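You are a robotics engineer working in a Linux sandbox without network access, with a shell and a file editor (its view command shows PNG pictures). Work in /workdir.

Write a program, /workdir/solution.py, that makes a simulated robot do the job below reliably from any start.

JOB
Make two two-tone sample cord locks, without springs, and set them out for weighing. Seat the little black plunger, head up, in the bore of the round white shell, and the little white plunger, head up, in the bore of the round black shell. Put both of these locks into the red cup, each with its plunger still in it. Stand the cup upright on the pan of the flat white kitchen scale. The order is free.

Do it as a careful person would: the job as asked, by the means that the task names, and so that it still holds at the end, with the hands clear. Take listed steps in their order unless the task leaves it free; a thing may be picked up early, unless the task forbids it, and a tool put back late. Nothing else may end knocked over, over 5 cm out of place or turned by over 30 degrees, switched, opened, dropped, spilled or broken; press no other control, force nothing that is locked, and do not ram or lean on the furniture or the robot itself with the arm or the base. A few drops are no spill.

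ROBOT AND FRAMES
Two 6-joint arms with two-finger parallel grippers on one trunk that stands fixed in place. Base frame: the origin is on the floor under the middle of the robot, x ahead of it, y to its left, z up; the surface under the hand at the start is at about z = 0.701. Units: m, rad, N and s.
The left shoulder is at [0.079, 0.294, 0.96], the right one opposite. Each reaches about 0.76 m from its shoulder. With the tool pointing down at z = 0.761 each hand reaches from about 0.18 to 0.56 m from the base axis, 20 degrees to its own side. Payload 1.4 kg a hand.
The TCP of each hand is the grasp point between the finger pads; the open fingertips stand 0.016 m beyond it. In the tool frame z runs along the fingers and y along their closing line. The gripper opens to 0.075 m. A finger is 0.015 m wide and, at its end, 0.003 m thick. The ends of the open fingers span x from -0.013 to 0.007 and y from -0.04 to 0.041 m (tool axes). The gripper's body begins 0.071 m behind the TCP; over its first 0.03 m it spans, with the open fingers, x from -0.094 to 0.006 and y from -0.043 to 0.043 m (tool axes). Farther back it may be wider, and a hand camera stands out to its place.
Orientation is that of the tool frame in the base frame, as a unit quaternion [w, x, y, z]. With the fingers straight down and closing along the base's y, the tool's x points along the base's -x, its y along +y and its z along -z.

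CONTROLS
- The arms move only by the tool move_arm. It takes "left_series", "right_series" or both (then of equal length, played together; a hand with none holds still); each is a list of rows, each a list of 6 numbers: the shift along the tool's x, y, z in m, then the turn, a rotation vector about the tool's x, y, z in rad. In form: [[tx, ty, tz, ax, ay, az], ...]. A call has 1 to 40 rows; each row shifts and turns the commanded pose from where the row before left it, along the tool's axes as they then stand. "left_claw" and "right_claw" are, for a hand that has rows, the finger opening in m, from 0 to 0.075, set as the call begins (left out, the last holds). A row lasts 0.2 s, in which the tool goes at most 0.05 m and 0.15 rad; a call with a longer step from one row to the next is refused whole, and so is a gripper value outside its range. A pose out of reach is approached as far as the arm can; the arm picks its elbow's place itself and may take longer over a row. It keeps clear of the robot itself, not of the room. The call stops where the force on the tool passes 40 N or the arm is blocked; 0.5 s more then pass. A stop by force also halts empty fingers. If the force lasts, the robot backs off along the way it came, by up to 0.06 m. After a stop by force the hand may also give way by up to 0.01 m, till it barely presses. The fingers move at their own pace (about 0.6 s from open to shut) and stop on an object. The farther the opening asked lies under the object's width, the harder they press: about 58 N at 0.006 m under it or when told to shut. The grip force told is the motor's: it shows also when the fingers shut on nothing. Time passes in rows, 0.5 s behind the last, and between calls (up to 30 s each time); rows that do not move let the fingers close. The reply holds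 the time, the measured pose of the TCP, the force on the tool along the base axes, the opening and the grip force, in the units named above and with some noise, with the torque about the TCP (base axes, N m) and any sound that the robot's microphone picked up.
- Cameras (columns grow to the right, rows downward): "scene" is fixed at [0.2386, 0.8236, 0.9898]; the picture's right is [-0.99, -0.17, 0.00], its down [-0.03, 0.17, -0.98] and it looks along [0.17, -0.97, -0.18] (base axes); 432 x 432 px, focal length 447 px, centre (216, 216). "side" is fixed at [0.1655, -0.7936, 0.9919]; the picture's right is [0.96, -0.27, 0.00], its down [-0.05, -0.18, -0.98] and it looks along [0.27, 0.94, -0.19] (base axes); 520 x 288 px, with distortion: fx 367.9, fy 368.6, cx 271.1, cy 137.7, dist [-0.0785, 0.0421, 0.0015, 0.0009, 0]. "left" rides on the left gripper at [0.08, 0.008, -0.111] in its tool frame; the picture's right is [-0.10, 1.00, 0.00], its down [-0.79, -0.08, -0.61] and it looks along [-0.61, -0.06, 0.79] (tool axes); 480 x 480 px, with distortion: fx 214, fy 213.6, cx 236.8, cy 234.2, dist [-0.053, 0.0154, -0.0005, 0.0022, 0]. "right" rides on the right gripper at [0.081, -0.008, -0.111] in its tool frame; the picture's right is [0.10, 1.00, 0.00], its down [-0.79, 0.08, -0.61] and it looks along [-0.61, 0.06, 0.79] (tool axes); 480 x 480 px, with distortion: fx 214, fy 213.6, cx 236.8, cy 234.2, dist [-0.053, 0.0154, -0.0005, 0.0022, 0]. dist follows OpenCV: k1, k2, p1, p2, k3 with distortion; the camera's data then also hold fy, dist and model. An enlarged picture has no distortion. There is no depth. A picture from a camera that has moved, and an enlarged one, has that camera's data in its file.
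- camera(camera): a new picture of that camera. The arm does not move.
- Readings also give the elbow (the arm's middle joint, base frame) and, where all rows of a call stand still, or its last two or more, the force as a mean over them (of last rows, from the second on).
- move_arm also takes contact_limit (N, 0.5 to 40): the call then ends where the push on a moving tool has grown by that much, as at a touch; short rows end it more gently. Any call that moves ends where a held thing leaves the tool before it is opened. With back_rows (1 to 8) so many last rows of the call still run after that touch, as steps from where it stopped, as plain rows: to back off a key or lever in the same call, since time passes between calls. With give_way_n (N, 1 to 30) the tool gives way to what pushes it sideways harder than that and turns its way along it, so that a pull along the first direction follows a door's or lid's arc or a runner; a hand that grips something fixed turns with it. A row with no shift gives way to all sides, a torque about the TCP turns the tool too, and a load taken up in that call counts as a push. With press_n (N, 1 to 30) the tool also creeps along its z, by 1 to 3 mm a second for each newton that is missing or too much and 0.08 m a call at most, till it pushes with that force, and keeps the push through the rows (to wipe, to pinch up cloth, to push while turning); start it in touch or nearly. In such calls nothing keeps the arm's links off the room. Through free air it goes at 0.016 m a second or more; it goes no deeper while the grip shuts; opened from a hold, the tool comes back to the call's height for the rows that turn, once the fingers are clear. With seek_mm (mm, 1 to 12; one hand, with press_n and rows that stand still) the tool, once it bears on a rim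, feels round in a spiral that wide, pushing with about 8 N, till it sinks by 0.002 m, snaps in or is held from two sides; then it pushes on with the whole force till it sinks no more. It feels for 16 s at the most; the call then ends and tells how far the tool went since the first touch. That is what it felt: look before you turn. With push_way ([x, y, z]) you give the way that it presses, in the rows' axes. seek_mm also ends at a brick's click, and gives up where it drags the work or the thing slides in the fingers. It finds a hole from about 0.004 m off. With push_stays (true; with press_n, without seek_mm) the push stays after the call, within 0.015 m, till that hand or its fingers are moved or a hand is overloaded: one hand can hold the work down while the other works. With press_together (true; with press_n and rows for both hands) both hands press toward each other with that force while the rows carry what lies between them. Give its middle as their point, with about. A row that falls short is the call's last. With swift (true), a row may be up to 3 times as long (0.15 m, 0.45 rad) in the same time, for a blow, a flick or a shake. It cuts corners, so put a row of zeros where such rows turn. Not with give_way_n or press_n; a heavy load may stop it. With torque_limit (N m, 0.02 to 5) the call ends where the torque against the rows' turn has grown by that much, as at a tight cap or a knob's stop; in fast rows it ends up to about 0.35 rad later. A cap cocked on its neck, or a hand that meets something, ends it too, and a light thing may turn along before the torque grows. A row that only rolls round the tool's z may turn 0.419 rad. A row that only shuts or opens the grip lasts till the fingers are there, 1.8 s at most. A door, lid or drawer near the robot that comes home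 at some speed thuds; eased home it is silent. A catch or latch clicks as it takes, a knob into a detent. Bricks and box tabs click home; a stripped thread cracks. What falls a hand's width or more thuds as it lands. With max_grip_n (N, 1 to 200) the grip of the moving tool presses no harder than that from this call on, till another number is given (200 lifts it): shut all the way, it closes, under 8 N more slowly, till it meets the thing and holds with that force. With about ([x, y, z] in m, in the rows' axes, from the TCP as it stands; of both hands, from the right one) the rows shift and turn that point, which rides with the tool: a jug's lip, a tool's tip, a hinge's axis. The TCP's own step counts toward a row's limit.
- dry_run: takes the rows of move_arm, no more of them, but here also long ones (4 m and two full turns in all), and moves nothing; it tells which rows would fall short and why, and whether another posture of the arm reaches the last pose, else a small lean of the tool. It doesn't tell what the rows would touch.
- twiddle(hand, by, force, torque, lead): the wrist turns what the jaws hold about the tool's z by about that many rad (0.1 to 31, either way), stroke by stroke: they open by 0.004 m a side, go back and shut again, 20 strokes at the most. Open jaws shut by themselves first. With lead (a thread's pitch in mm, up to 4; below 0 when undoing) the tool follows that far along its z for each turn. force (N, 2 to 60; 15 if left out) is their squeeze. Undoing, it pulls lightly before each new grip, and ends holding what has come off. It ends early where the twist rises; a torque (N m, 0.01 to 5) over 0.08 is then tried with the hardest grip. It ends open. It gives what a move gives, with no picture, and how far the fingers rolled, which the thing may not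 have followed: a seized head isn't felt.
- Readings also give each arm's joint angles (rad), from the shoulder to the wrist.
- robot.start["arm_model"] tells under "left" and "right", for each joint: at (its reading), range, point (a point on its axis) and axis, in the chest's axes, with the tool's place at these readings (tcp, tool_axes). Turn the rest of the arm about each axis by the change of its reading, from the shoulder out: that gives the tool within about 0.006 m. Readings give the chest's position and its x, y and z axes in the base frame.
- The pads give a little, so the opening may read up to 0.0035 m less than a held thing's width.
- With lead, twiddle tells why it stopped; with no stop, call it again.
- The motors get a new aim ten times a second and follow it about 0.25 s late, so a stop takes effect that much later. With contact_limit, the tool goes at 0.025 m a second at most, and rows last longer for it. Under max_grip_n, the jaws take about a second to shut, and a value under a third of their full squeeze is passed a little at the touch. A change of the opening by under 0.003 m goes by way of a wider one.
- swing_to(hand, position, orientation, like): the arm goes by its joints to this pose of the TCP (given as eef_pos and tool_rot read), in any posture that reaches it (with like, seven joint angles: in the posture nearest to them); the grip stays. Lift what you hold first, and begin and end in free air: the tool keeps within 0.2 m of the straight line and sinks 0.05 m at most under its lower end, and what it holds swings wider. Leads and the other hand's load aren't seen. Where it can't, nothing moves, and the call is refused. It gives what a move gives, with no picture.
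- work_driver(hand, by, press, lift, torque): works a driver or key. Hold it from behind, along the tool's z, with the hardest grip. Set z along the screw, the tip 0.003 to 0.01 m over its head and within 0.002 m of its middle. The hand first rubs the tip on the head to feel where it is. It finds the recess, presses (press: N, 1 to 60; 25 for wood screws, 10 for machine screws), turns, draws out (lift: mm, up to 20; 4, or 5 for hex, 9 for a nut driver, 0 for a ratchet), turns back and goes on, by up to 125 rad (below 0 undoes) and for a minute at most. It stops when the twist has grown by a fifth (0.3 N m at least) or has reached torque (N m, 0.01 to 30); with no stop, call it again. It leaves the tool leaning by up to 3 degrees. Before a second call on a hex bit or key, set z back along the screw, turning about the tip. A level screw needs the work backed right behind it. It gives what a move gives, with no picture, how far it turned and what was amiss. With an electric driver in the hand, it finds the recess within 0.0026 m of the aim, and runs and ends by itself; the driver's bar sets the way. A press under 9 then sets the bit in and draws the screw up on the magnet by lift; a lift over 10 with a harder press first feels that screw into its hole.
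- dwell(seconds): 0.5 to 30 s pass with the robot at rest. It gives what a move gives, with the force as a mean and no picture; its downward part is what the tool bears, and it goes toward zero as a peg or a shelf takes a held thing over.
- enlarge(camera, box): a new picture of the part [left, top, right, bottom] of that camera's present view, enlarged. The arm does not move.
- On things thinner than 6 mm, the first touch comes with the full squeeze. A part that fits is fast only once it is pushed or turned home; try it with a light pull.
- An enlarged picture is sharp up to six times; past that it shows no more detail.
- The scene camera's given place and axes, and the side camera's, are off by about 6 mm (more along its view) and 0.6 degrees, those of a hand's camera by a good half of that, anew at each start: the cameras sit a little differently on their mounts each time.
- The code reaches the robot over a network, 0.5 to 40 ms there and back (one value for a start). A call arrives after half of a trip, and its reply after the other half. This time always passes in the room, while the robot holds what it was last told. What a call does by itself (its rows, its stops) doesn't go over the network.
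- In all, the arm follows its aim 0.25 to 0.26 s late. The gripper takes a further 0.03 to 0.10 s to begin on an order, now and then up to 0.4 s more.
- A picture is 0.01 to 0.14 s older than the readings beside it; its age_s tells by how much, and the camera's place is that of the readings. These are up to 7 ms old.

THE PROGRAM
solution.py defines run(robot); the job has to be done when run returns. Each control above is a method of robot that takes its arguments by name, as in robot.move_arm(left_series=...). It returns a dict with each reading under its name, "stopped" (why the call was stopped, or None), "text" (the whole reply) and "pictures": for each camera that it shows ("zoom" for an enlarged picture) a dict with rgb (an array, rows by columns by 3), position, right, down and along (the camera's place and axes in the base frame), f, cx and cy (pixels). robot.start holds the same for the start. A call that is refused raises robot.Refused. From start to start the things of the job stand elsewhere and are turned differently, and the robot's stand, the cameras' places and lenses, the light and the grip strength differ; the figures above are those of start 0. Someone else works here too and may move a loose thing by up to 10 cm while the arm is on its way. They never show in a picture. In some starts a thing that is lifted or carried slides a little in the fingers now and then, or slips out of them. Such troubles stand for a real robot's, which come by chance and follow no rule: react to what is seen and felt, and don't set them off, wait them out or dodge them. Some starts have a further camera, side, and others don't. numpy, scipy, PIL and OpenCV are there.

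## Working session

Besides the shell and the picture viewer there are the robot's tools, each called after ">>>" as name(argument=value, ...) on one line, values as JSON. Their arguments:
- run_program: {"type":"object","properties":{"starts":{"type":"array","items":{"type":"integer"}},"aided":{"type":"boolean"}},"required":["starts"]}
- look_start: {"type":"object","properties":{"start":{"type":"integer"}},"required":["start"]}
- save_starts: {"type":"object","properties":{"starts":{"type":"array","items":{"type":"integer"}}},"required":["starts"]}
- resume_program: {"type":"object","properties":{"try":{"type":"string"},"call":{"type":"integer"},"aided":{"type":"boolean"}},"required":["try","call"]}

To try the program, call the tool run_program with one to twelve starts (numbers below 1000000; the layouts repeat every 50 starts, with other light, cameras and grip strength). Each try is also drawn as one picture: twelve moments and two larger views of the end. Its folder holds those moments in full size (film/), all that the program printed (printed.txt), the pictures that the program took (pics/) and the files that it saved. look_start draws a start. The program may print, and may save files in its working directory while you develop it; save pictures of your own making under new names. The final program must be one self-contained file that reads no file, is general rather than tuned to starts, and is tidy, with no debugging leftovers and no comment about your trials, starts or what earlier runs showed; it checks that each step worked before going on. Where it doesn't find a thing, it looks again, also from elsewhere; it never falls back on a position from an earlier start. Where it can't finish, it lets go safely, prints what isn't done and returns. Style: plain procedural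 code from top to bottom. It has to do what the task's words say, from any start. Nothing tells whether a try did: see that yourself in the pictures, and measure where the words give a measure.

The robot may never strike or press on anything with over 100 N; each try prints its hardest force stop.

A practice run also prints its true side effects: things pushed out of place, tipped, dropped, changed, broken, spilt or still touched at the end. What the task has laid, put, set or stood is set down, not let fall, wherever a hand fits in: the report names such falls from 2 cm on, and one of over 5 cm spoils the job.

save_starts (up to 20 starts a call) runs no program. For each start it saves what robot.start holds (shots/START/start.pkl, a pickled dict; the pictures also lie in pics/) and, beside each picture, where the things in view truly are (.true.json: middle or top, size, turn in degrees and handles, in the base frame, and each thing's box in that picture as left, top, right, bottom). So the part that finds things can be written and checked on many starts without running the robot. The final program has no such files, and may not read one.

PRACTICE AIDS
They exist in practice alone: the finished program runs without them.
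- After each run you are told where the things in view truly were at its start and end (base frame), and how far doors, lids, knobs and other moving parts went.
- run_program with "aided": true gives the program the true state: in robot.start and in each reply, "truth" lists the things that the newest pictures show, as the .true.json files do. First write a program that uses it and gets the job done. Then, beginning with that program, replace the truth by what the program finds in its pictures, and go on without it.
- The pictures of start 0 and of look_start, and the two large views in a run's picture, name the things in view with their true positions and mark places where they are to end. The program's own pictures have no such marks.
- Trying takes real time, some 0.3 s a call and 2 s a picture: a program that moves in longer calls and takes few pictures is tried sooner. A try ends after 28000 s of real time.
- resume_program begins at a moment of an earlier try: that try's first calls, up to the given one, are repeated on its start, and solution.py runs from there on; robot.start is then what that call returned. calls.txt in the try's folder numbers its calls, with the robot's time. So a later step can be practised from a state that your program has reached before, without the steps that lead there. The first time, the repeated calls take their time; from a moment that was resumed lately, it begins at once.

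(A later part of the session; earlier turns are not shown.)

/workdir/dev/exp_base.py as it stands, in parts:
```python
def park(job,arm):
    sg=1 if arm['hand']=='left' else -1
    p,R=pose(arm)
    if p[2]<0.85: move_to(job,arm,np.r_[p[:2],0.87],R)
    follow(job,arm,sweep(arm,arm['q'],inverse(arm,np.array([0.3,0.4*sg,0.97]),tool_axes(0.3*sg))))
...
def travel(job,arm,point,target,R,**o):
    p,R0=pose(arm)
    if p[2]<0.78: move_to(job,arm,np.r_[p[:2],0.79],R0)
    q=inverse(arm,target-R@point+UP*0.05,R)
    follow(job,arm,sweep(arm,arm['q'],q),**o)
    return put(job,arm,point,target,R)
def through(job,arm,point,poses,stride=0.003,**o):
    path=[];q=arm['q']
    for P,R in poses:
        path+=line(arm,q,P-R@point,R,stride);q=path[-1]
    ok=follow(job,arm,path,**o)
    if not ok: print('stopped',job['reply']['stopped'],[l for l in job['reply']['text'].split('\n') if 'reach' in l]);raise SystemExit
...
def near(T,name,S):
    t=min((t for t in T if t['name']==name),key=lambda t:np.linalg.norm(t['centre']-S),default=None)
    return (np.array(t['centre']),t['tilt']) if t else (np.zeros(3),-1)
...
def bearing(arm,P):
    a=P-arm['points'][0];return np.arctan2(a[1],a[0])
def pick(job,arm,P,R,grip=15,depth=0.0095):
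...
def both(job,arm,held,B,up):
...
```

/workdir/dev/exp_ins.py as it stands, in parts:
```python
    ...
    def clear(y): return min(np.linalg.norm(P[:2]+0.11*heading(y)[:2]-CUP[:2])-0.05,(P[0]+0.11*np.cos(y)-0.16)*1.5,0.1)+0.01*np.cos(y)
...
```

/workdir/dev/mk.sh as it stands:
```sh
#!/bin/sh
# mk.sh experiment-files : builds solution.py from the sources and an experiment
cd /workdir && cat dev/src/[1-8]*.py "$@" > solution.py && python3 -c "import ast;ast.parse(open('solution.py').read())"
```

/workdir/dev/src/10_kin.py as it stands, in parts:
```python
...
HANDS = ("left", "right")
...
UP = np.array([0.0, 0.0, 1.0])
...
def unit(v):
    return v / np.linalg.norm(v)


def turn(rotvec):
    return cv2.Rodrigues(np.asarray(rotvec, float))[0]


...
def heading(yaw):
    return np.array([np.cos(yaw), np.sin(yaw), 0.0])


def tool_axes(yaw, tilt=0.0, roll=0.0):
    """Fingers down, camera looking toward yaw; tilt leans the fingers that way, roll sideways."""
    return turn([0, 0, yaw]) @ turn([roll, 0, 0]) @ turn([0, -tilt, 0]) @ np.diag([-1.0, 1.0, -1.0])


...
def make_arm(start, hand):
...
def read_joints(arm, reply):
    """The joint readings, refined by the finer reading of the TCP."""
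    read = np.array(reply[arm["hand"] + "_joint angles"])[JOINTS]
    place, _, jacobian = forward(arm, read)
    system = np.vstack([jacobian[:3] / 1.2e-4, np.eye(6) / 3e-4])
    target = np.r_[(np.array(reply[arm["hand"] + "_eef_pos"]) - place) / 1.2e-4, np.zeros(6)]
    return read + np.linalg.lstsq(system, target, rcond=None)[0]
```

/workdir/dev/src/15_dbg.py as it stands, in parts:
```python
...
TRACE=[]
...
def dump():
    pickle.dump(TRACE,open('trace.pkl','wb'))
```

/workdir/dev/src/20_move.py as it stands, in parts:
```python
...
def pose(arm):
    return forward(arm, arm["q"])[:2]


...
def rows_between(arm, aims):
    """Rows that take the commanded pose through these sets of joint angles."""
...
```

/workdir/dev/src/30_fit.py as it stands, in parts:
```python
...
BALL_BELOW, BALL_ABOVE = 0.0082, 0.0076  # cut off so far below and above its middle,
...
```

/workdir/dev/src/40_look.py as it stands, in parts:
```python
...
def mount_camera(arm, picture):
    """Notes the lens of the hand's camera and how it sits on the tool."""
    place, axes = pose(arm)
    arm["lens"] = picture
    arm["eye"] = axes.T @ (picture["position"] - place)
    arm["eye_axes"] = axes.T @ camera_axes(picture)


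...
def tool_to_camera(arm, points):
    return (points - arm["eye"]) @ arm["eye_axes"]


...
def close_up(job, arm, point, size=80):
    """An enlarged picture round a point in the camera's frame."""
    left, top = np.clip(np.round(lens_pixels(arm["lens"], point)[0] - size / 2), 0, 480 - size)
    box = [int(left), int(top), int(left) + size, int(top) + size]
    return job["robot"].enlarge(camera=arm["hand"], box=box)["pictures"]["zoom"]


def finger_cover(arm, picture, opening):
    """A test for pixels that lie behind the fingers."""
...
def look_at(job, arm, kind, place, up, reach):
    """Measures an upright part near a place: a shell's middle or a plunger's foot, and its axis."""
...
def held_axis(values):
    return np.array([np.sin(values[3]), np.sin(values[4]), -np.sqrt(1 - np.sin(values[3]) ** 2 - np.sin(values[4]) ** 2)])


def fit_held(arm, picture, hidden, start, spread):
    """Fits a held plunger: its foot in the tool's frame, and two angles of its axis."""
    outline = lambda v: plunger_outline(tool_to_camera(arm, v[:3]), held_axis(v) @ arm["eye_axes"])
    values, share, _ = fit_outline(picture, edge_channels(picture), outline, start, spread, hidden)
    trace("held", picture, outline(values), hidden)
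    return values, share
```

>>> run_program(starts=[0,4], aided=true)

```text
start 0: the program ran to its end; ended at 145 s after 160 calls; force stops 0; side effects: plunger is still touched; picture: runs/020_start0/film.png
truly, at the start (base frame, m): cord lock plunger middle [0.312, -0.017, 0.709], turned -18.0 degrees; shell bore top [0.344, 0.056, 0.702], turned -69.0 degrees; cord lock plunger middle [0.287, -0.134, 0.709], turned 135.0 degrees; shell bore top [0.244, 0.106, 0.702], turned -97.0 degrees; cord lock shell middle [0.244, 0.106, 0.709], turned -97.0 degrees; red cup for rejects middle [0.46, 0.14, 0.734], turned -90.0 degrees; cord lock shell middle [0.344, 0.056, 0.709], turned -69.0 degrees; kitchen scale pan top [0.658, 0.11, 0.719], turned -90.0 degrees; cord lock middle [0.458, 0.279, 0.718], turned 20.0 degrees; cord lock middle [0.473, 0.259, 0.718], turned -3.0 degrees; captive push button middle [0.459, 0.301, 0.724], slid to -0.0 (shut 0.0, open 0.003); cord lock middle [0.491, 0.259, 0.718], turned -14.0 degrees; cord lock middle [0.459, 0.301, 0.717], turned -157.0 degrees; captive push button middle [0.493, 0.266, 0.716], slid to -0.0 (shut 0.0, open 0.003); cord lock middle [0.489, 0.298, 0.718], turned 122.0 degrees; cord lock middle [0.463, 0.326, 0.718], turned 151.0 degrees
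truly, at the end (base frame, m): cord lock plunger middle [0.382, 0.033, 0.735], turned -10.0 degrees; shell bore top [0.371, 0.038, 0.702], turned -106.0 degrees; cord lock plunger middle [0.287, -0.134, 0.709], turned 135.0 degrees; shell bore top [0.244, 0.106, 0.702], turned -97.0 degrees; cord lock shell middle [0.244, 0.106, 0.709], turned -97.0 degrees; red cup for rejects middle [0.46, 0.14, 0.734], turned -90.0 degrees; cord lock shell middle [0.371, 0.038, 0.709], turned -106.0 degrees; kitchen scale pan top [0.658, 0.11, 0.719], turned -90.0 degrees; small spring middle [0.388, 0.025, 0.703], turned -76.0 degrees; small spring middle [0.402, 0.033, 0.703], turned 48.0 degrees; small spring middle [0.396, 0.018, 0.703], turned -4.0 degrees; small spring middle [0.405, 0.026, 0.703], turned -121.0 degrees; small spring middle [0.415, 0.026, 0.703], turned 47.0 degrees; small spring middle [0.406, 0.01, 0.703], turned 176.0 degrees; small spring middle [0.414, 0.016, 0.703], turned 114.0 degrees; small spring middle [0.421, 0.067, 0.703], turned 34.0 degrees
truly, parts that move: captive push button slides from 0 (shut) to 3 (open) mm: -0 at the start, -0 to -0 on the way, -0 at the end; kitchen scale tare button slides from 0 (shut) to 2 (open) mm: -0 at the start, -0 to -0 on the way, -0 at the end
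-1 oy 0.0 e1 [-2.5 -2.1 1.2] at [ 9.5 -0.7 -7.9] dz 10 t 14 32 | at [-2.9 -0.9 -5.7] dz 9 t 1 12
+1 oy 0.0 e1 [-0.1 -0.1 -1.1] at [ 7. -0.7 -4.9] dz 10 t 17 9 | at [ 3.8 1.1 -7.1] dz 10 t 1 1
-1 oy 1.5 e1 [-0. -2.4 -0.6] at [ 1.7 2.2 -4.9] dz 13 t 16 0 | at [ 0.2 1.9 -4.1] dz 10 t 1 18
+1 oy 1.5 e1 [-0.4 -1.5 -0.4] at [ 9.  2.2 -4.2] dz 10 t 17 13 | at [ 3.9 -1.1 -6.1] dz 10 t 2 0
-1 oy 0.0 e1 [-1.1 -0.4 -0.2] at [ 3.4 0.1 -5.9] dz 12 t 15 5 | at [-0.2 1. -4.3] dz 10 t 1 28
+1 oy 0.0 e1 [-1.1 0.3 0.5] at [ 4.8 -0.9 -3.9] dz 13 t 17 1 | at [ 1.4 -1.5 -5.8] dz 12 t 2 3
-1 oy -1.5 e1 [-2.2 -1.  3. ] at [ 6.3 -2.1 -6.1] dz 12 t 15 16 | at [ 2.2 -1. -3.9] dz 10 t 2 30
+1 oy -1.5 e1 [ 2. -0.1 1.6] at [10.6 -3.1 -0.1] dz 14 t 22 6 | at [ 7.6 -4.5 -3.9] dz 12 t 6 4
-1 oy 0.0 e1 [-4.5 -2.7 3. ] at [11.2 -0. -8.6] dz 9 t 14 50 | at [-3.3 0.6 -4.8] dz 10 t 1 17
+1 oy 0.0 e1 [0.8 0.6 0.3] at [ 5. -0.5 -3.7] dz 14 t 17 1 | at [ 2.4 -2.3 -6.1] dz 12 t 1 4
-1 oy 1.5 e1 [ 2.3 -5.5 -1.7] at [ 4.  4.4 -3.6] dz 12 t 15 16 | at [-4.3 3.8 0.1] dz 15 t 2 3
+1 oy 1.5 e1 [ 1.9 -0.8 -0.1] at [ 2.7 1. -2.2] dz 14 t 18 1 | at [ 1.9 0.2 -4.6] dz 12 t 2 3
-1 oy 0.0 e1 [-5.6 -1.  3.9] at [12.4 -1.1 -7.2] dz 9 t 14 44 | at [-5.6 2.2 0.2] dz 15 t 2 0
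+1 oy 0.0 e1 [ 0.5 0.3 -0.9] at [ 6.4 -0.8 -5.5] dz 10 t 17 4 | at [ 3.5 -1.8 -6.4] dz 10 t 2 1
-1 oy -1.5 e1 [-1.8 -1.3 3.6] at [ 2.7 0.3 -4.9] dz 12 t 16 12 | at [ 1.  1.7 -2. ] dz 13 t 2 7
+1 oy -1.5 e1 [ 1.1 -0.1 0.4] at [ 6.9 -2.8 -4.4] dz 9 t 18 7 | at [ 3.7 -1.8 -5.9] dz 10 t 2 1

start 4: the program ran to its end; ended at 31 s after 41 calls; force stops 0; side effects: white plunger is still touched; picture: runs/020_start4/film.png
truly, at the start (base frame, m): cord lock plunger middle [0.288, -0.077, 0.709], turned -18.0 degrees; shell bore top [0.245, 0.185, 0.702], turned -74.0 degrees; cord lock plunger middle [0.298, 0.069, 0.709], turned -80.0 degrees; shell bore top [0.319, 0.193, 0.702], turned -51.0 degrees; cord lock shell middle [0.319, 0.193, 0.709], turned -51.0 degrees; red cup for rejects middle [0.47, 0.197, 0.734], turned -179.0 degrees; cord lock shell middle [0.245, 0.185, 0.709], turned -74.0 degrees; kitchen scale pan top [0.658, 0.16, 0.719], turned -90.0 degrees; captive push button middle [0.459, 0.35, 0.724], slid to -0.0 (shut 0.0, open 0.003); cord lock middle [0.463, 0.376, 0.718], turned 151.0 degrees; cord lock middle [0.459, 0.35, 0.717], turned -157.0 degrees; cord lock middle [0.458, 0.329, 0.718], turned 20.0 degrees; cord lock middle [0.477, 0.398, 0.718], turned -66.0 degrees; cord lock middle [0.482, 0.374, 0.718], turned 180.0 degrees; captive push button middle [0.472, 0.317, 0.716], slid to -0.0 (shut 0.0, open 0.003); cord lock middle [0.473, 0.309, 0.718], turned -3.0 degrees
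truly, at the end (base frame, m): cord lock plunger middle [0.288, -0.077, 0.709], turned -18.0 degrees; shell bore top [0.245, 0.185, 0.702], turned -74.0 degrees; cord lock plunger middle [0.35, 0.192, 0.727], turned -64.0 degrees; shell bore top [0.337, 0.188, 0.702], turned -50.0 degrees; cord lock shell middle [0.337, 0.188, 0.709], turned -50.0 degrees; red cup for rejects middle [0.47, 0.197, 0.734], turned -179.0 degrees; cord lock shell middle [0.245, 0.185, 0.709], turned -74.0 degrees; kitchen scale pan top [0.658, 0.16, 0.719], turned -90.0 degrees; small spring middle [0.402, 0.083, 0.703], turned 48.0 degrees; small spring middle [0.388, 0.075, 0.703], turned -76.0 degrees; cord lock middle [0.473, 0.309, 0.718], turned -3.0 degrees; captive push button middle [0.472, 0.317, 0.716], slid to -0.0 (shut 0.0, open 0.003); cord lock middle [0.458, 0.329, 0.718], turned 20.0 degrees; cord lock middle [0.491, 0.309, 0.718], turned -14.0 degrees; captive push button middle [0.493, 0.316, 0.716], slid to -0.0 (shut 0.0, open 0.003); captive push button middle [0.459, 0.35, 0.724], slid to -0.0 (shut 0.0, open 0.003)
truly, parts that move: captive push button slides from 0 (shut) to 3 (open) mm: -0 at the start, -0 to -0 on the way, -0 at the end; kitchen scale tare button slides from 0 (shut) to 2 (open) mm: -0 at the start, -0 to -0 on the way, -0 at the end
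-1 oy 0.0 e1 [ 0.4 -0.1 -1.5] at [ 2.1 1.3 -5. ] dz 10 t 15 0 | at [ 0.1 -0.5 -6.7] dz 9 t 1 4
+1 oy 0.0 e1 [-2.5 1.2 -4.3] at [-1.2 0.1 -2.6] dz 12 t 21 13 | at [-7.1 -2.9 -2.6] dz 9 t 5 33
no shell
```

```bash
cd /workdir && cat > dev/exp_s.py <<'E'
def run2(robot):
    job={'robot':robot};arms={h:make_arm(robot.start,h) for h in HANDS}
    for h in HANDS: mount_camera(arms[h],robot.start['pictures'][h]);park(job,arms[h])
    pl=[np.r_[t['centre'][:2],0.701] for t in robot.start['truth'] if t['name']=='cord lock plunger']
    sh=[np.r_[t['centre'][:2],0.7092] for t in robot.start['truth'] if t['name']=='cord lock shell']
    h='left';arm=arms[h];P=max(pl,key=lambda p:p[1]);S=min(sh,key=lambda p:abs(p[0]-0.33))
    rng=np.random.default_rng(int(P[0]*1e4))
    if round(S[0],3)==0.316:
        # free-air identification
        R=tool_axes(bearing(arm,S)+0.3,0.1);hx=heading(bearing(arm,S)+0.3)
        travel(job,arm,tip,S+UP*0.04,R,claw=0.075)
        f=look_at(job,arm,'shell',S,UP,120);B=f['place'];D=[];a0=arm['aim'].copy();a=a0.copy()
        for k in range(170):
            new=a0+rng.uniform(-1,1,6)*[0.012,0.028,0.018,0.016,0.014,0.014] if k%5 else a
            n=int(rng.choice([1,1,3,6]));rows=rows_between(arm,[a+(new-a)*i/n for i in range(n+1)]) or [[0.0]*6]
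            r=robot.move_arm(left_series=rows);job['reply']=r;a=new;arm['q']=read_joints(arm,r)
            f=look_at(job,arm,'shell',B,UP,40);TRACE.clear()
            D.append(dict(a=a,n=n,q=arm['q'],raw=r['left_joint angles'],f=f,t=r['clock'],F=r['left_contact_force']))
        pickle.dump((D,arm),open('log.pkl','wb'));return
    held=pick(job,arm,P,tool_axes(bearing(arm,P)+0.4,0.1))
    yaw=bearing(arm,S)+0.3;R=tool_axes(yaw,0.1);hx=heading(yaw)
    travel(job,arm,held[:3],S+UP*0.02+hx*0.015,R)
    B,up=S,UP
    for trial in range(14):
        f=look_at(job,arm,'shell',B,up,120);up=f['up'];B=f['place']
        if f['share']<0.5: print('no shell');break
        hx=unit(hx-up*(hx@up));w=hx;hy=np.cross(up,w)
        R=pose(arm)[1];a=R@held_axis(held);foot=held[:3]+0.002*held_axis(held)
        R0=turn(np.cross(a,up)*np.arccos(a@up)/np.linalg.norm(np.cross(a,up)))@R
        through(job,arm,foot,[(B+up*0.02,R0),(B+up*0.011,R0)],0.01)
        B,s,z,hid=both(job,arm,held,B,up)
        p,R=pose(arm);e1=1000*np.array([w,hy,up])@(p+R@foot-B-up*BALL_ABOVE)
        r=robot.move_arm(**{h+'_series':[[0]*6]*3},press_n=3,seek_mm=3,push_way=[float(x) for x in -R.T@up]);t0=job['reply']['clock'];job['reply']=r
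        arm['q']=read_joints(arm,r);arm['aim']=arm['q']
        p,R=pose(arm);e3=1000*np.array([w,hy,up])@(p+R@foot-B-up*BALL_ABOVE)
        T=robot.camera(camera=h)['truth'];a,ta=near(T,'cord lock plunger',S);b,tb=near(T,'cord lock shell',S)
        msg=f'e1 {e1.round(1)} at {e3.round(1)} dz {1000*(a-b)[2]:.0f} t {ta} {tb} {r["clock"]-t0:.0f}s {(r["stopped"] or "")[30:55]}'
        through(job,arm,foot,[(p+R@foot+up*0.02,R0),(B+up*0.022+hx*0.018,R0)],0.005)
        z=close_up(job,arm,tool_to_camera(arm,held[:3]));hid=finger_cover(arm,z,0.01);h0=held
        held,s=fit_held(arm,z,hid,held,[0.002,0.001,0.001,0.07,0.01])
        print(msg.replace('  ',' '),((held-h0)*[1000,1000,1000,57,57])[[0,2,3]].round(1))
E
dev/mk.sh dev/exp_base.py dev/exp_s.py
```

```text
(no output)
```

>>> run_program(starts=[0,1], aided=true)

```text
start 0: the program ran to its end; ended at 235 s after 87 calls; force stops 0; side effects: plunger is still touched; picture: runs/021_start0/film.png
truly, at the start (base frame, m): cord lock plunger middle [0.312, -0.017, 0.709], turned -18.0 degrees; shell bore top [0.344, 0.056, 0.702], turned -69.0 degrees; cord lock plunger middle [0.287, -0.134, 0.709], turned 135.0 degrees; shell bore top [0.244, 0.106, 0.702], turned -97.0 degrees; cord lock shell middle [0.244, 0.106, 0.709], turned -97.0 degrees; red cup for rejects middle [0.46, 0.14, 0.734], turned -90.0 degrees; cord lock shell middle [0.344, 0.056, 0.709], turned -69.0 degrees; kitchen scale pan top [0.658, 0.11, 0.719], turned -90.0 degrees; cord lock middle [0.458, 0.279, 0.718], turned 20.0 degrees; cord lock middle [0.473, 0.259, 0.718], turned -3.0 degrees; captive push button middle [0.459, 0.301, 0.724], slid to -0.0 (shut 0.0, open 0.003); cord lock middle [0.491,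 0.259, 0.718], turned -14.0 degrees; cord lock middle [0.459, 0.301, 0.717], turned -157.0 degrees; captive push button middle [0.493, 0.266, 0.716], slid to -0.0 (shut 0.0, open 0.003); cord lock middle [0.489, 0.298, 0.718], turned 122.0 degrees; cord lock middle [0.463, 0.326, 0.718], turned 151.0 degrees
truly, at the end (base frame, m): cord lock plunger middle [0.381, 0.034, 0.717], turned -14.0 degrees; shell bore top [0.347, 0.054, 0.702], turned -76.0 degrees; cord lock plunger middle [0.287, -0.134, 0.709], turned 135.0 degrees; shell bore top [0.244, 0.106, 0.702], turned -97.0 degrees; cord lock shell middle [0.244, 0.106, 0.709], turned -97.0 degrees; red cup for rejects middle [0.46, 0.14, 0.734], turned -90.0 degrees; cord lock shell middle [0.347, 0.054, 0.709], turned -76.0 degrees; kitchen scale pan top [0.658, 0.11, 0.719], turned -90.0 degrees; small spring middle [0.402, 0.033, 0.703], turned 48.0 degrees; small spring middle [0.405, 0.026, 0.703], turned -121.0 degrees; small spring middle [0.415, 0.026, 0.703], turned 47.0 degrees; small spring middle [0.421, 0.067, 0.703], turned 34.0 degrees; small spring middle [0.418, 0.075, 0.703], turned 104.0 degrees; small spring middle [0.406, 0.086, 0.703], turned -84.0 degrees; small spring middle [0.402, 0.094, 0.703], turned -145.0 degrees; small spring middle [0.429, 0.078, 0.703], turned -148.0 degrees
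truly, parts that move: captive push button slides from 0 (shut) to 3 (open) mm: -0 at the start, -0 to -0 on the way, -0 at the end; kitchen scale tare button slides from 0 (shut) to 2 (open) mm: -0 at the start, -0 to -0 on the way, -0 at the end
e1 [0. 0.8 4.3] at [ 0.9 -0.3 -8.3] dz 9 t 3 9 18s  [ 0.1 -0.2 -0.1]
e1 [1.5 0.5 4.5] at [ 0.2 0.5 -8.3] dz 9 t 4 11 18s  [-0.  -0.1  0.4]
e1 [0.6 0.7 5.1] at [ 2.7 0.8 -6.6] dz 9 t 4 10 18s  [ 0.1 -0.2  0.4]
e1 [1.5 1.6 3.8] at [ 0.4 -0.1 -8. ] dz 9 t 3 10 18s  [ 0.   0.  -0.2]
e1 [1.5 0.5 4.1] at [ 3.4 -0.7 -8.1] dz 10 t 1 1 18s  [ 0.  -0.1  0.5]
e1 [2. 0.5 7.2] at [-0.1 -0.3 -8. ] dz 9 t 3 9 18s  [ 0. -0. -0.]
e1 [-2. -1.  3.5] at [-1. -1.8 -9.1] dz 9 t 5 10 18s  [ 0.  -0.1  0.4]
e1 [0.2 0. 2.9] at [ 1.7 -1.3 -7.2] dz 10 t 6 3 18s  [ 0.1 -0.1 -0.1]
e1 [1.8 1.1 4.1] at [ 2.2 -0.2 -6.1] dz 10 t 13 1 18s  [-0.5  0.3  1.5]
e1 [4.4 3. 4. ] at [ 4.  3.3 -17.2] dz -1 t 16 0 19s  [ 0.4 -0.2 -1.7]
no shell

start 1: the program ran to its end; ended at 228 s after 345 calls; force stops 0; side effects: none; picture: runs/021_start1/film.png
truly, at the start (base frame, m): cord lock plunger middle [0.341, -0.04, 0.709], turned -123.0 degrees; shell bore top [0.316, 0.046, 0.702], turned -124.0 degrees; cord lock plunger middle [0.261, -0.028, 0.709], turned -68.0 degrees; shell bore top [0.368, 0.05, 0.702], turned -14.0 degrees; cord lock shell middle [0.368, 0.05, 0.709], turned -14.0 degrees; red cup for rejects middle [0.51, 0.09, 0.734], turned -90.0 degrees; cord lock shell middle [0.316, 0.046, 0.709], turned -124.0 degrees; kitchen scale pan top [0.708, 0.06, 0.719], turned -90.0 degrees; captive push button middle [0.509, 0.251, 0.724], slid to -0.0 (shut 0.0, open 0.003); cord lock middle [0.508, 0.229, 0.718], turned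 20.0 degrees; cord lock middle [0.509, 0.251, 0.717], turned -157.0 degrees; cord lock middle [0.513, 0.276, 0.718], turned 151.0 degrees; captive push button middle [0.51, 0.283, 0.717], slid to -0.0 (shut 0.0, open 0.003); cord lock middle [0.523, 0.209, 0.718], turned -3.0 degrees; captive push button middle [0.522, 0.217, 0.716], slid to -0.0 (shut 0.0, open 0.003); cord lock middle [0.532, 0.274, 0.718], turned 180.0 degrees
truly, at the end (base frame, m): cord lock plunger middle [0.341, -0.04, 0.709], turned -123.0 degrees; shell bore top [0.316, 0.046, 0.702], turned -124.0 degrees; cord lock plunger middle [0.261, -0.028, 0.709], turned -68.0 degrees; shell bore top [0.368, 0.05, 0.702], turned -14.0 degrees; cord lock shell middle [0.368, 0.05, 0.709], turned -14.0 degrees; red cup for rejects middle [0.51, 0.09, 0.734], turned -90.0 degrees; cord lock shell middle [0.316, 0.046, 0.709], turned -124.0 degrees; kitchen scale pan top [0.708, 0.06, 0.719], turned -90.0 degrees; cord lock middle [0.523, 0.209, 0.718], turned -3.0 degrees; cord lock middle [0.508, 0.229, 0.718], turned 20.0 degrees; captive push button middle [0.522, 0.217, 0.716], slid to -0.0 (shut 0.0, open 0.003); cord lock middle [0.541, 0.209, 0.718], turned -14.0 degrees; captive push button middle [0.509, 0.251, 0.724], slid to -0.0 (shut 0.0, open 0.003); cord lock middle [0.509, 0.251, 0.717], turned -157.0 degrees; captive push button middle [0.543, 0.216, 0.716], slid to -0.0 (shut 0.0, open 0.003); cord lock middle [0.539, 0.248, 0.718], turned 122.0 degrees
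truly, parts that move: captive push button slides from 0 (shut) to 3 (open) mm: -0 at the start, -0 to -0 on the way, -0 at the end; kitchen scale tare button slides from 0 (shut) to 2 (open) mm: -0 at the start, -0 to -0 on the way, -0 at the end
```

```bash
cd /workdir; ls; ls dev dev/src; cat dev/mk.sh; wc -l dev/src/*.py dev/*.py
```

```text
dev
pics
runs
shots
solution.py
start0
view
dev:
an1.py
an2.py
an3.py
exp_base.py
exp_data.py
exp_ins.py
exp_prof.py
exp_s.py
exp_side.py
exp_t.py
exp_tips.py
kin.py
lib.py
mk.sh
mont.py
one.py
prof.py
sheet.py
src
summ.py
t2.py
tfit.py
tr.py

dev/src:
10_kin.py
15_dbg.py
20_move.py
30_fit.py
40_look.py
#!/bin/sh
# mk.sh experiment-files : builds solution.py from the sources and an experiment
cd /workdir && cat dev/src/[1-8]*.py "$@" > solution.py && python3 -c "import ast;ast.parse(open('solution.py').read())"
  101 dev/src/10_kin.py
   10 dev/src/15_dbg.py
   94 dev/src/20_move.py
  164 dev/src/30_fit.py
  120 dev/src/40_look.py
   21 dev/an1.py
   17 dev/an2.py
   10 dev/an3.py
   55 dev/exp_base.py
   44 dev/exp_data.py
  103 dev/exp_ins.py
   33 dev/exp_prof.py
   41 dev/exp_s.py
   18 dev/exp_side.py
   35 dev/exp_t.py
   41 dev/exp_tips.py
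   57 dev/kin.py
   15 dev/lib.py
   10 dev/mont.py
   14 dev/one.py
   15 dev/prof.py
   10 dev/sheet.py
   13 dev/summ.py
   15 dev/t2.py
   26 dev/tfit.py
   16 dev/tr.py
 1098 total
```

```bash
cd /workdir/dev; cat src/10_kin.py src/15_dbg.py src/20_move.py
```

```text
import cv2
import numpy as np
from scipy import ndimage
from scipy.spatial.transform import Rotation

HANDS = ("left", "right")
JOINTS = [0, 1, 3, 4, 5, 6]  # the six joints that move, among the seven that are read
UP = np.array([0.0, 0.0, 1.0])
TIP = 0.016  # the fingertips' place along the tool's z


# ---------------------------------------------------------------- geometry

def unit(v):
    return v / np.linalg.norm(v)


def turn(rotvec):
    return cv2.Rodrigues(np.asarray(rotvec, float))[0]


def turn_vector(matrix):
    return Rotation.from_matrix(matrix).as_rotvec()


def wrap(angle):
    return (angle + np.pi) % (2 * np.pi) - np.pi


def heading(yaw):
    return np.array([np.cos(yaw), np.sin(yaw), 0.0])


def tool_axes(yaw, tilt=0.0, roll=0.0):
    """Fingers down, camera looking toward yaw; tilt leans the fingers that way, roll sideways."""
    return turn([0, 0, yaw]) @ turn([roll, 0, 0]) @ turn([0, -tilt, 0]) @ np.diag([-1.0, 1.0, -1.0])


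# ---------------------------------------------------------------- kinematics

def make_arm(start, hand):
    model = start["arm_model"][hand]
    chest = np.array(start["chest position"])
    axes = np.array(model["axis"])[JOINTS]
    at = np.array(model["at"])[JOINTS]
    return {
        "hand": hand,
        "at": at,
        "range": np.array(model["range"])[JOINTS],
        "points": np.array(model["point"])[JOINTS] + chest,
        "axes": axes / np.linalg.norm(axes, axis=1, keepdims=True),
        "tcp": np.array(model["tcp"]) + chest,
        "tool": Rotation.from_matrix(np.array(model["tool_axes"]).T).as_matrix(),
        "q": at.copy(),  # joint angles as read
        "aim": at.copy(),  # where the motors are believed to aim
        "band": np.array([3.8, 13.5, 5.0, 4.5, 5.0, 4.5]) * 1e-3,  # lag of a sliding joint
        "side": np.zeros(6),  # the way each joint last slid
    }


def forward(arm, q):
    """The TCP's place and axes, and the Jacobian, at joint angles q."""
    rot, shift, points, axes = np.eye(3), np.zeros(3), [], []
    for point, axis, angle in zip(arm["points"], arm["axes"], q - arm["at"]):
        points.append(rot @ point + shift)
        axes.append(rot @ axis)
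        step = turn(axis * angle)
        shift = shift + rot @ (point - step @ point)
        rot = rot @ step
    place = rot @ arm["tcp"] + shift
    axes = np.array(axes)
    return place, rot @ arm["tool"], np.vstack([np.cross(axes, place - np.array(points)).T, axes.T])


def inverse(arm, place, axes, seed=None, margin=0.03):
    """Joint angles for a pose of the TCP, or None if it is out of reach."""
    if seed is None:
        away = place - arm["points"][0]
        bearing = np.arctan2(away[1], away[0])
        sign = arm["axes"][0][2]
        twist = wrap(np.arctan2(axes[1, 1], axes[0, 1]) - np.pi / 2 - bearing)
        seed = np.array([sign * bearing, 0.7, 1.6, 0.6, 1.57, -sign * twist])
    q = np.array(seed, float)
    for _ in range(30):
        p, rot, jacobian = forward(arm, q)
        error = np.r_[place - p, cv2.Rodrigues(axes @ rot.T)[0].ravel()]
        if np.abs(error).max() < 2e-5:
            low, high = arm["range"].T
            return q if np.all(q > low + margin) and np.all(q < high - margin) and q[2] > 0.55 else None
        step = np.linalg.solve(jacobian.T @ jacobian + 1e-5 * np.eye(6), jacobian.T @ error)
        q += step * min(1.0, 0.4 / np.abs(step).max())
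    return None


def read_joints(arm, reply):
    """The joint readings, refined by the finer reading of the TCP."""
    read = np.array(reply[arm["hand"] + "_joint angles"])[JOINTS]
    place, _, jacobian = forward(arm, read)
    system = np.vstack([jacobian[:3] / 1.2e-4, np.eye(6) / 3e-4])
    target = np.r_[(np.array(reply[arm["hand"] + "_eef_pos"]) - place) / 1.2e-4, np.zeros(6)]
    return read + np.linalg.lstsq(system, target, rcond=None)[0]
import pickle
np.set_printoptions(linewidth=200,suppress=True,precision=2)
TRACE=[]
def trace(kind,picture,curves,hidden=None):
    at,_=outline_in_picture(picture,curves)
    if hidden is not None: at=at[~hidden(at)]
    if TRACE and TRACE[-1]['picture'] is picture: TRACE[-1]['at']=np.vstack([TRACE[-1]['at'],at])
    else: TRACE.append(dict(kind=kind,picture=picture,at=at))
def dump():
    pickle.dump(TRACE,open('trace.pkl','wb'))


# ---------------------------------------------------------------- moving

def pose(arm):
    return forward(arm, arm["q"])[:2]


def tips(arm):
    place, axes = pose(arm)
    return place + TIP * axes[:, 2]


def rows_between(arm, aims):
    """Rows that take the commanded pose through these sets of joint angles."""
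    rows, (place, axes, _) = [], forward(arm, aims[0])
    for aim in aims[1:]:
        next_place, next_axes, _ = forward(arm, aim)
        row = np.r_[axes.T @ (next_place - place), turn_vector(axes.T @ next_axes)]
        parts = int(np.ceil(max(np.linalg.norm(row[:3]) / 0.047, np.linalg.norm(row[3:]) / 0.145, 1e-9)))
        for part in range(parts):
            shift = turn(row[3:] * part / parts).T @ row[:3]
            rows.append([float(x) for x in np.r_[shift, row[3:]] / parts])
        place, axes = next_place, next_axes
    return rows


def play(job, arm, aims, claw=None, **options):
    """Sends the motors through these aims. A joint that slid tells where its aim really is."""
    hand, before = arm["hand"], arm["q"]
    rows = rows_between(arm, [arm["aim"]] + list(aims))
    if claw is not None:
        options[hand + "_claw"] = float(claw)
    for first in range(0, len(rows), 40):
        reply = job["robot"].move_arm(**{hand + "_series": rows[first:first + 40]}, **options)
        if reply["stopped"]:
            break
    job["reply"] = reply
    q, band = read_joints(arm, reply), arm["band"]
    arm["q"] = q
    last = aims[-1] - (aims[-2] if len(aims) > 1 else arm["aim"])
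    way = np.sign(np.where(np.abs(last) > 2 * band, last, q - before))
    slid = np.abs(q - before) > 0.0035
    short = "out of reach" in reply["text"]
    if reply["stopped"] or short:
        arm["aim"], arm["side"] = q.copy(), np.zeros(6)
    else:
        arm["aim"] = np.where(slid, q + way * band, np.clip(aims[-1], q - band, q + band))
        arm["side"] = np.where(slid, way, arm["side"])
    return not reply["stopped"] and not short


def follow(job, arm, path, **options):
    """Takes the joints along a path, leading each by its lag so that it ends where it should."""
    aims, last, lead = [], arm["q"], np.zeros(6)
    for q in path:
        step = q - last
        lead = np.where(np.abs(step) > 0.0012, np.sign(step) * arm["band"], lead)
        aims.append(q + lead)
        last = q
    return play(job, arm, aims, **options)


def line(arm, q, place, axes, stride=0.03):
    """Joint angles along a straight way of the TCP from q to a pose, or None."""
    from_place, from_axes, _ = forward(arm, q)
    rotation = turn_vector(from_axes.T @ axes)
    count = int(np.ceil(max(np.linalg.norm(place - from_place) / stride, np.linalg.norm(rotation) / 0.11, 1e-9)))
    path = []
    for share in np.arange(1, count + 1) / count:
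        q = inverse(arm, from_place + share * (place - from_place), from_axes @ turn(share * rotation), q, 0.0)
        if q is None:
            return None
        path.append(q)
    return path


def move_to(job, arm, place, axes, stride=0.03, **options):
    path = line(arm, arm["q"], place, axes, stride)
    return path is not None and follow(job, arm, path, **options)


def sweep(arm, start, end):
    """Joint angles along the straight way in joint space."""
    (p0, r0, _), (p1, r1, _) = forward(arm, start), forward(arm, end)
    count = max(np.linalg.norm(p1 - p0) / 0.035, np.linalg.norm(turn_vector(r0.T @ r1)) / 0.11, np.abs(end - start).max() / 0.15)
    count = int(np.ceil(count + 1e-9))
    return [start + (end - start) * step / count for step in range(1, count + 1)]


def set_claw(job, arm, opening, **options):
    """Opens or shuts the fingers, with every motor aiming at the place where its joint stands."""
    play(job, arm, [arm["q"]] * 3, claw=opening, **options)
    return job["reply"][arm["hand"] + "_opening"]
```

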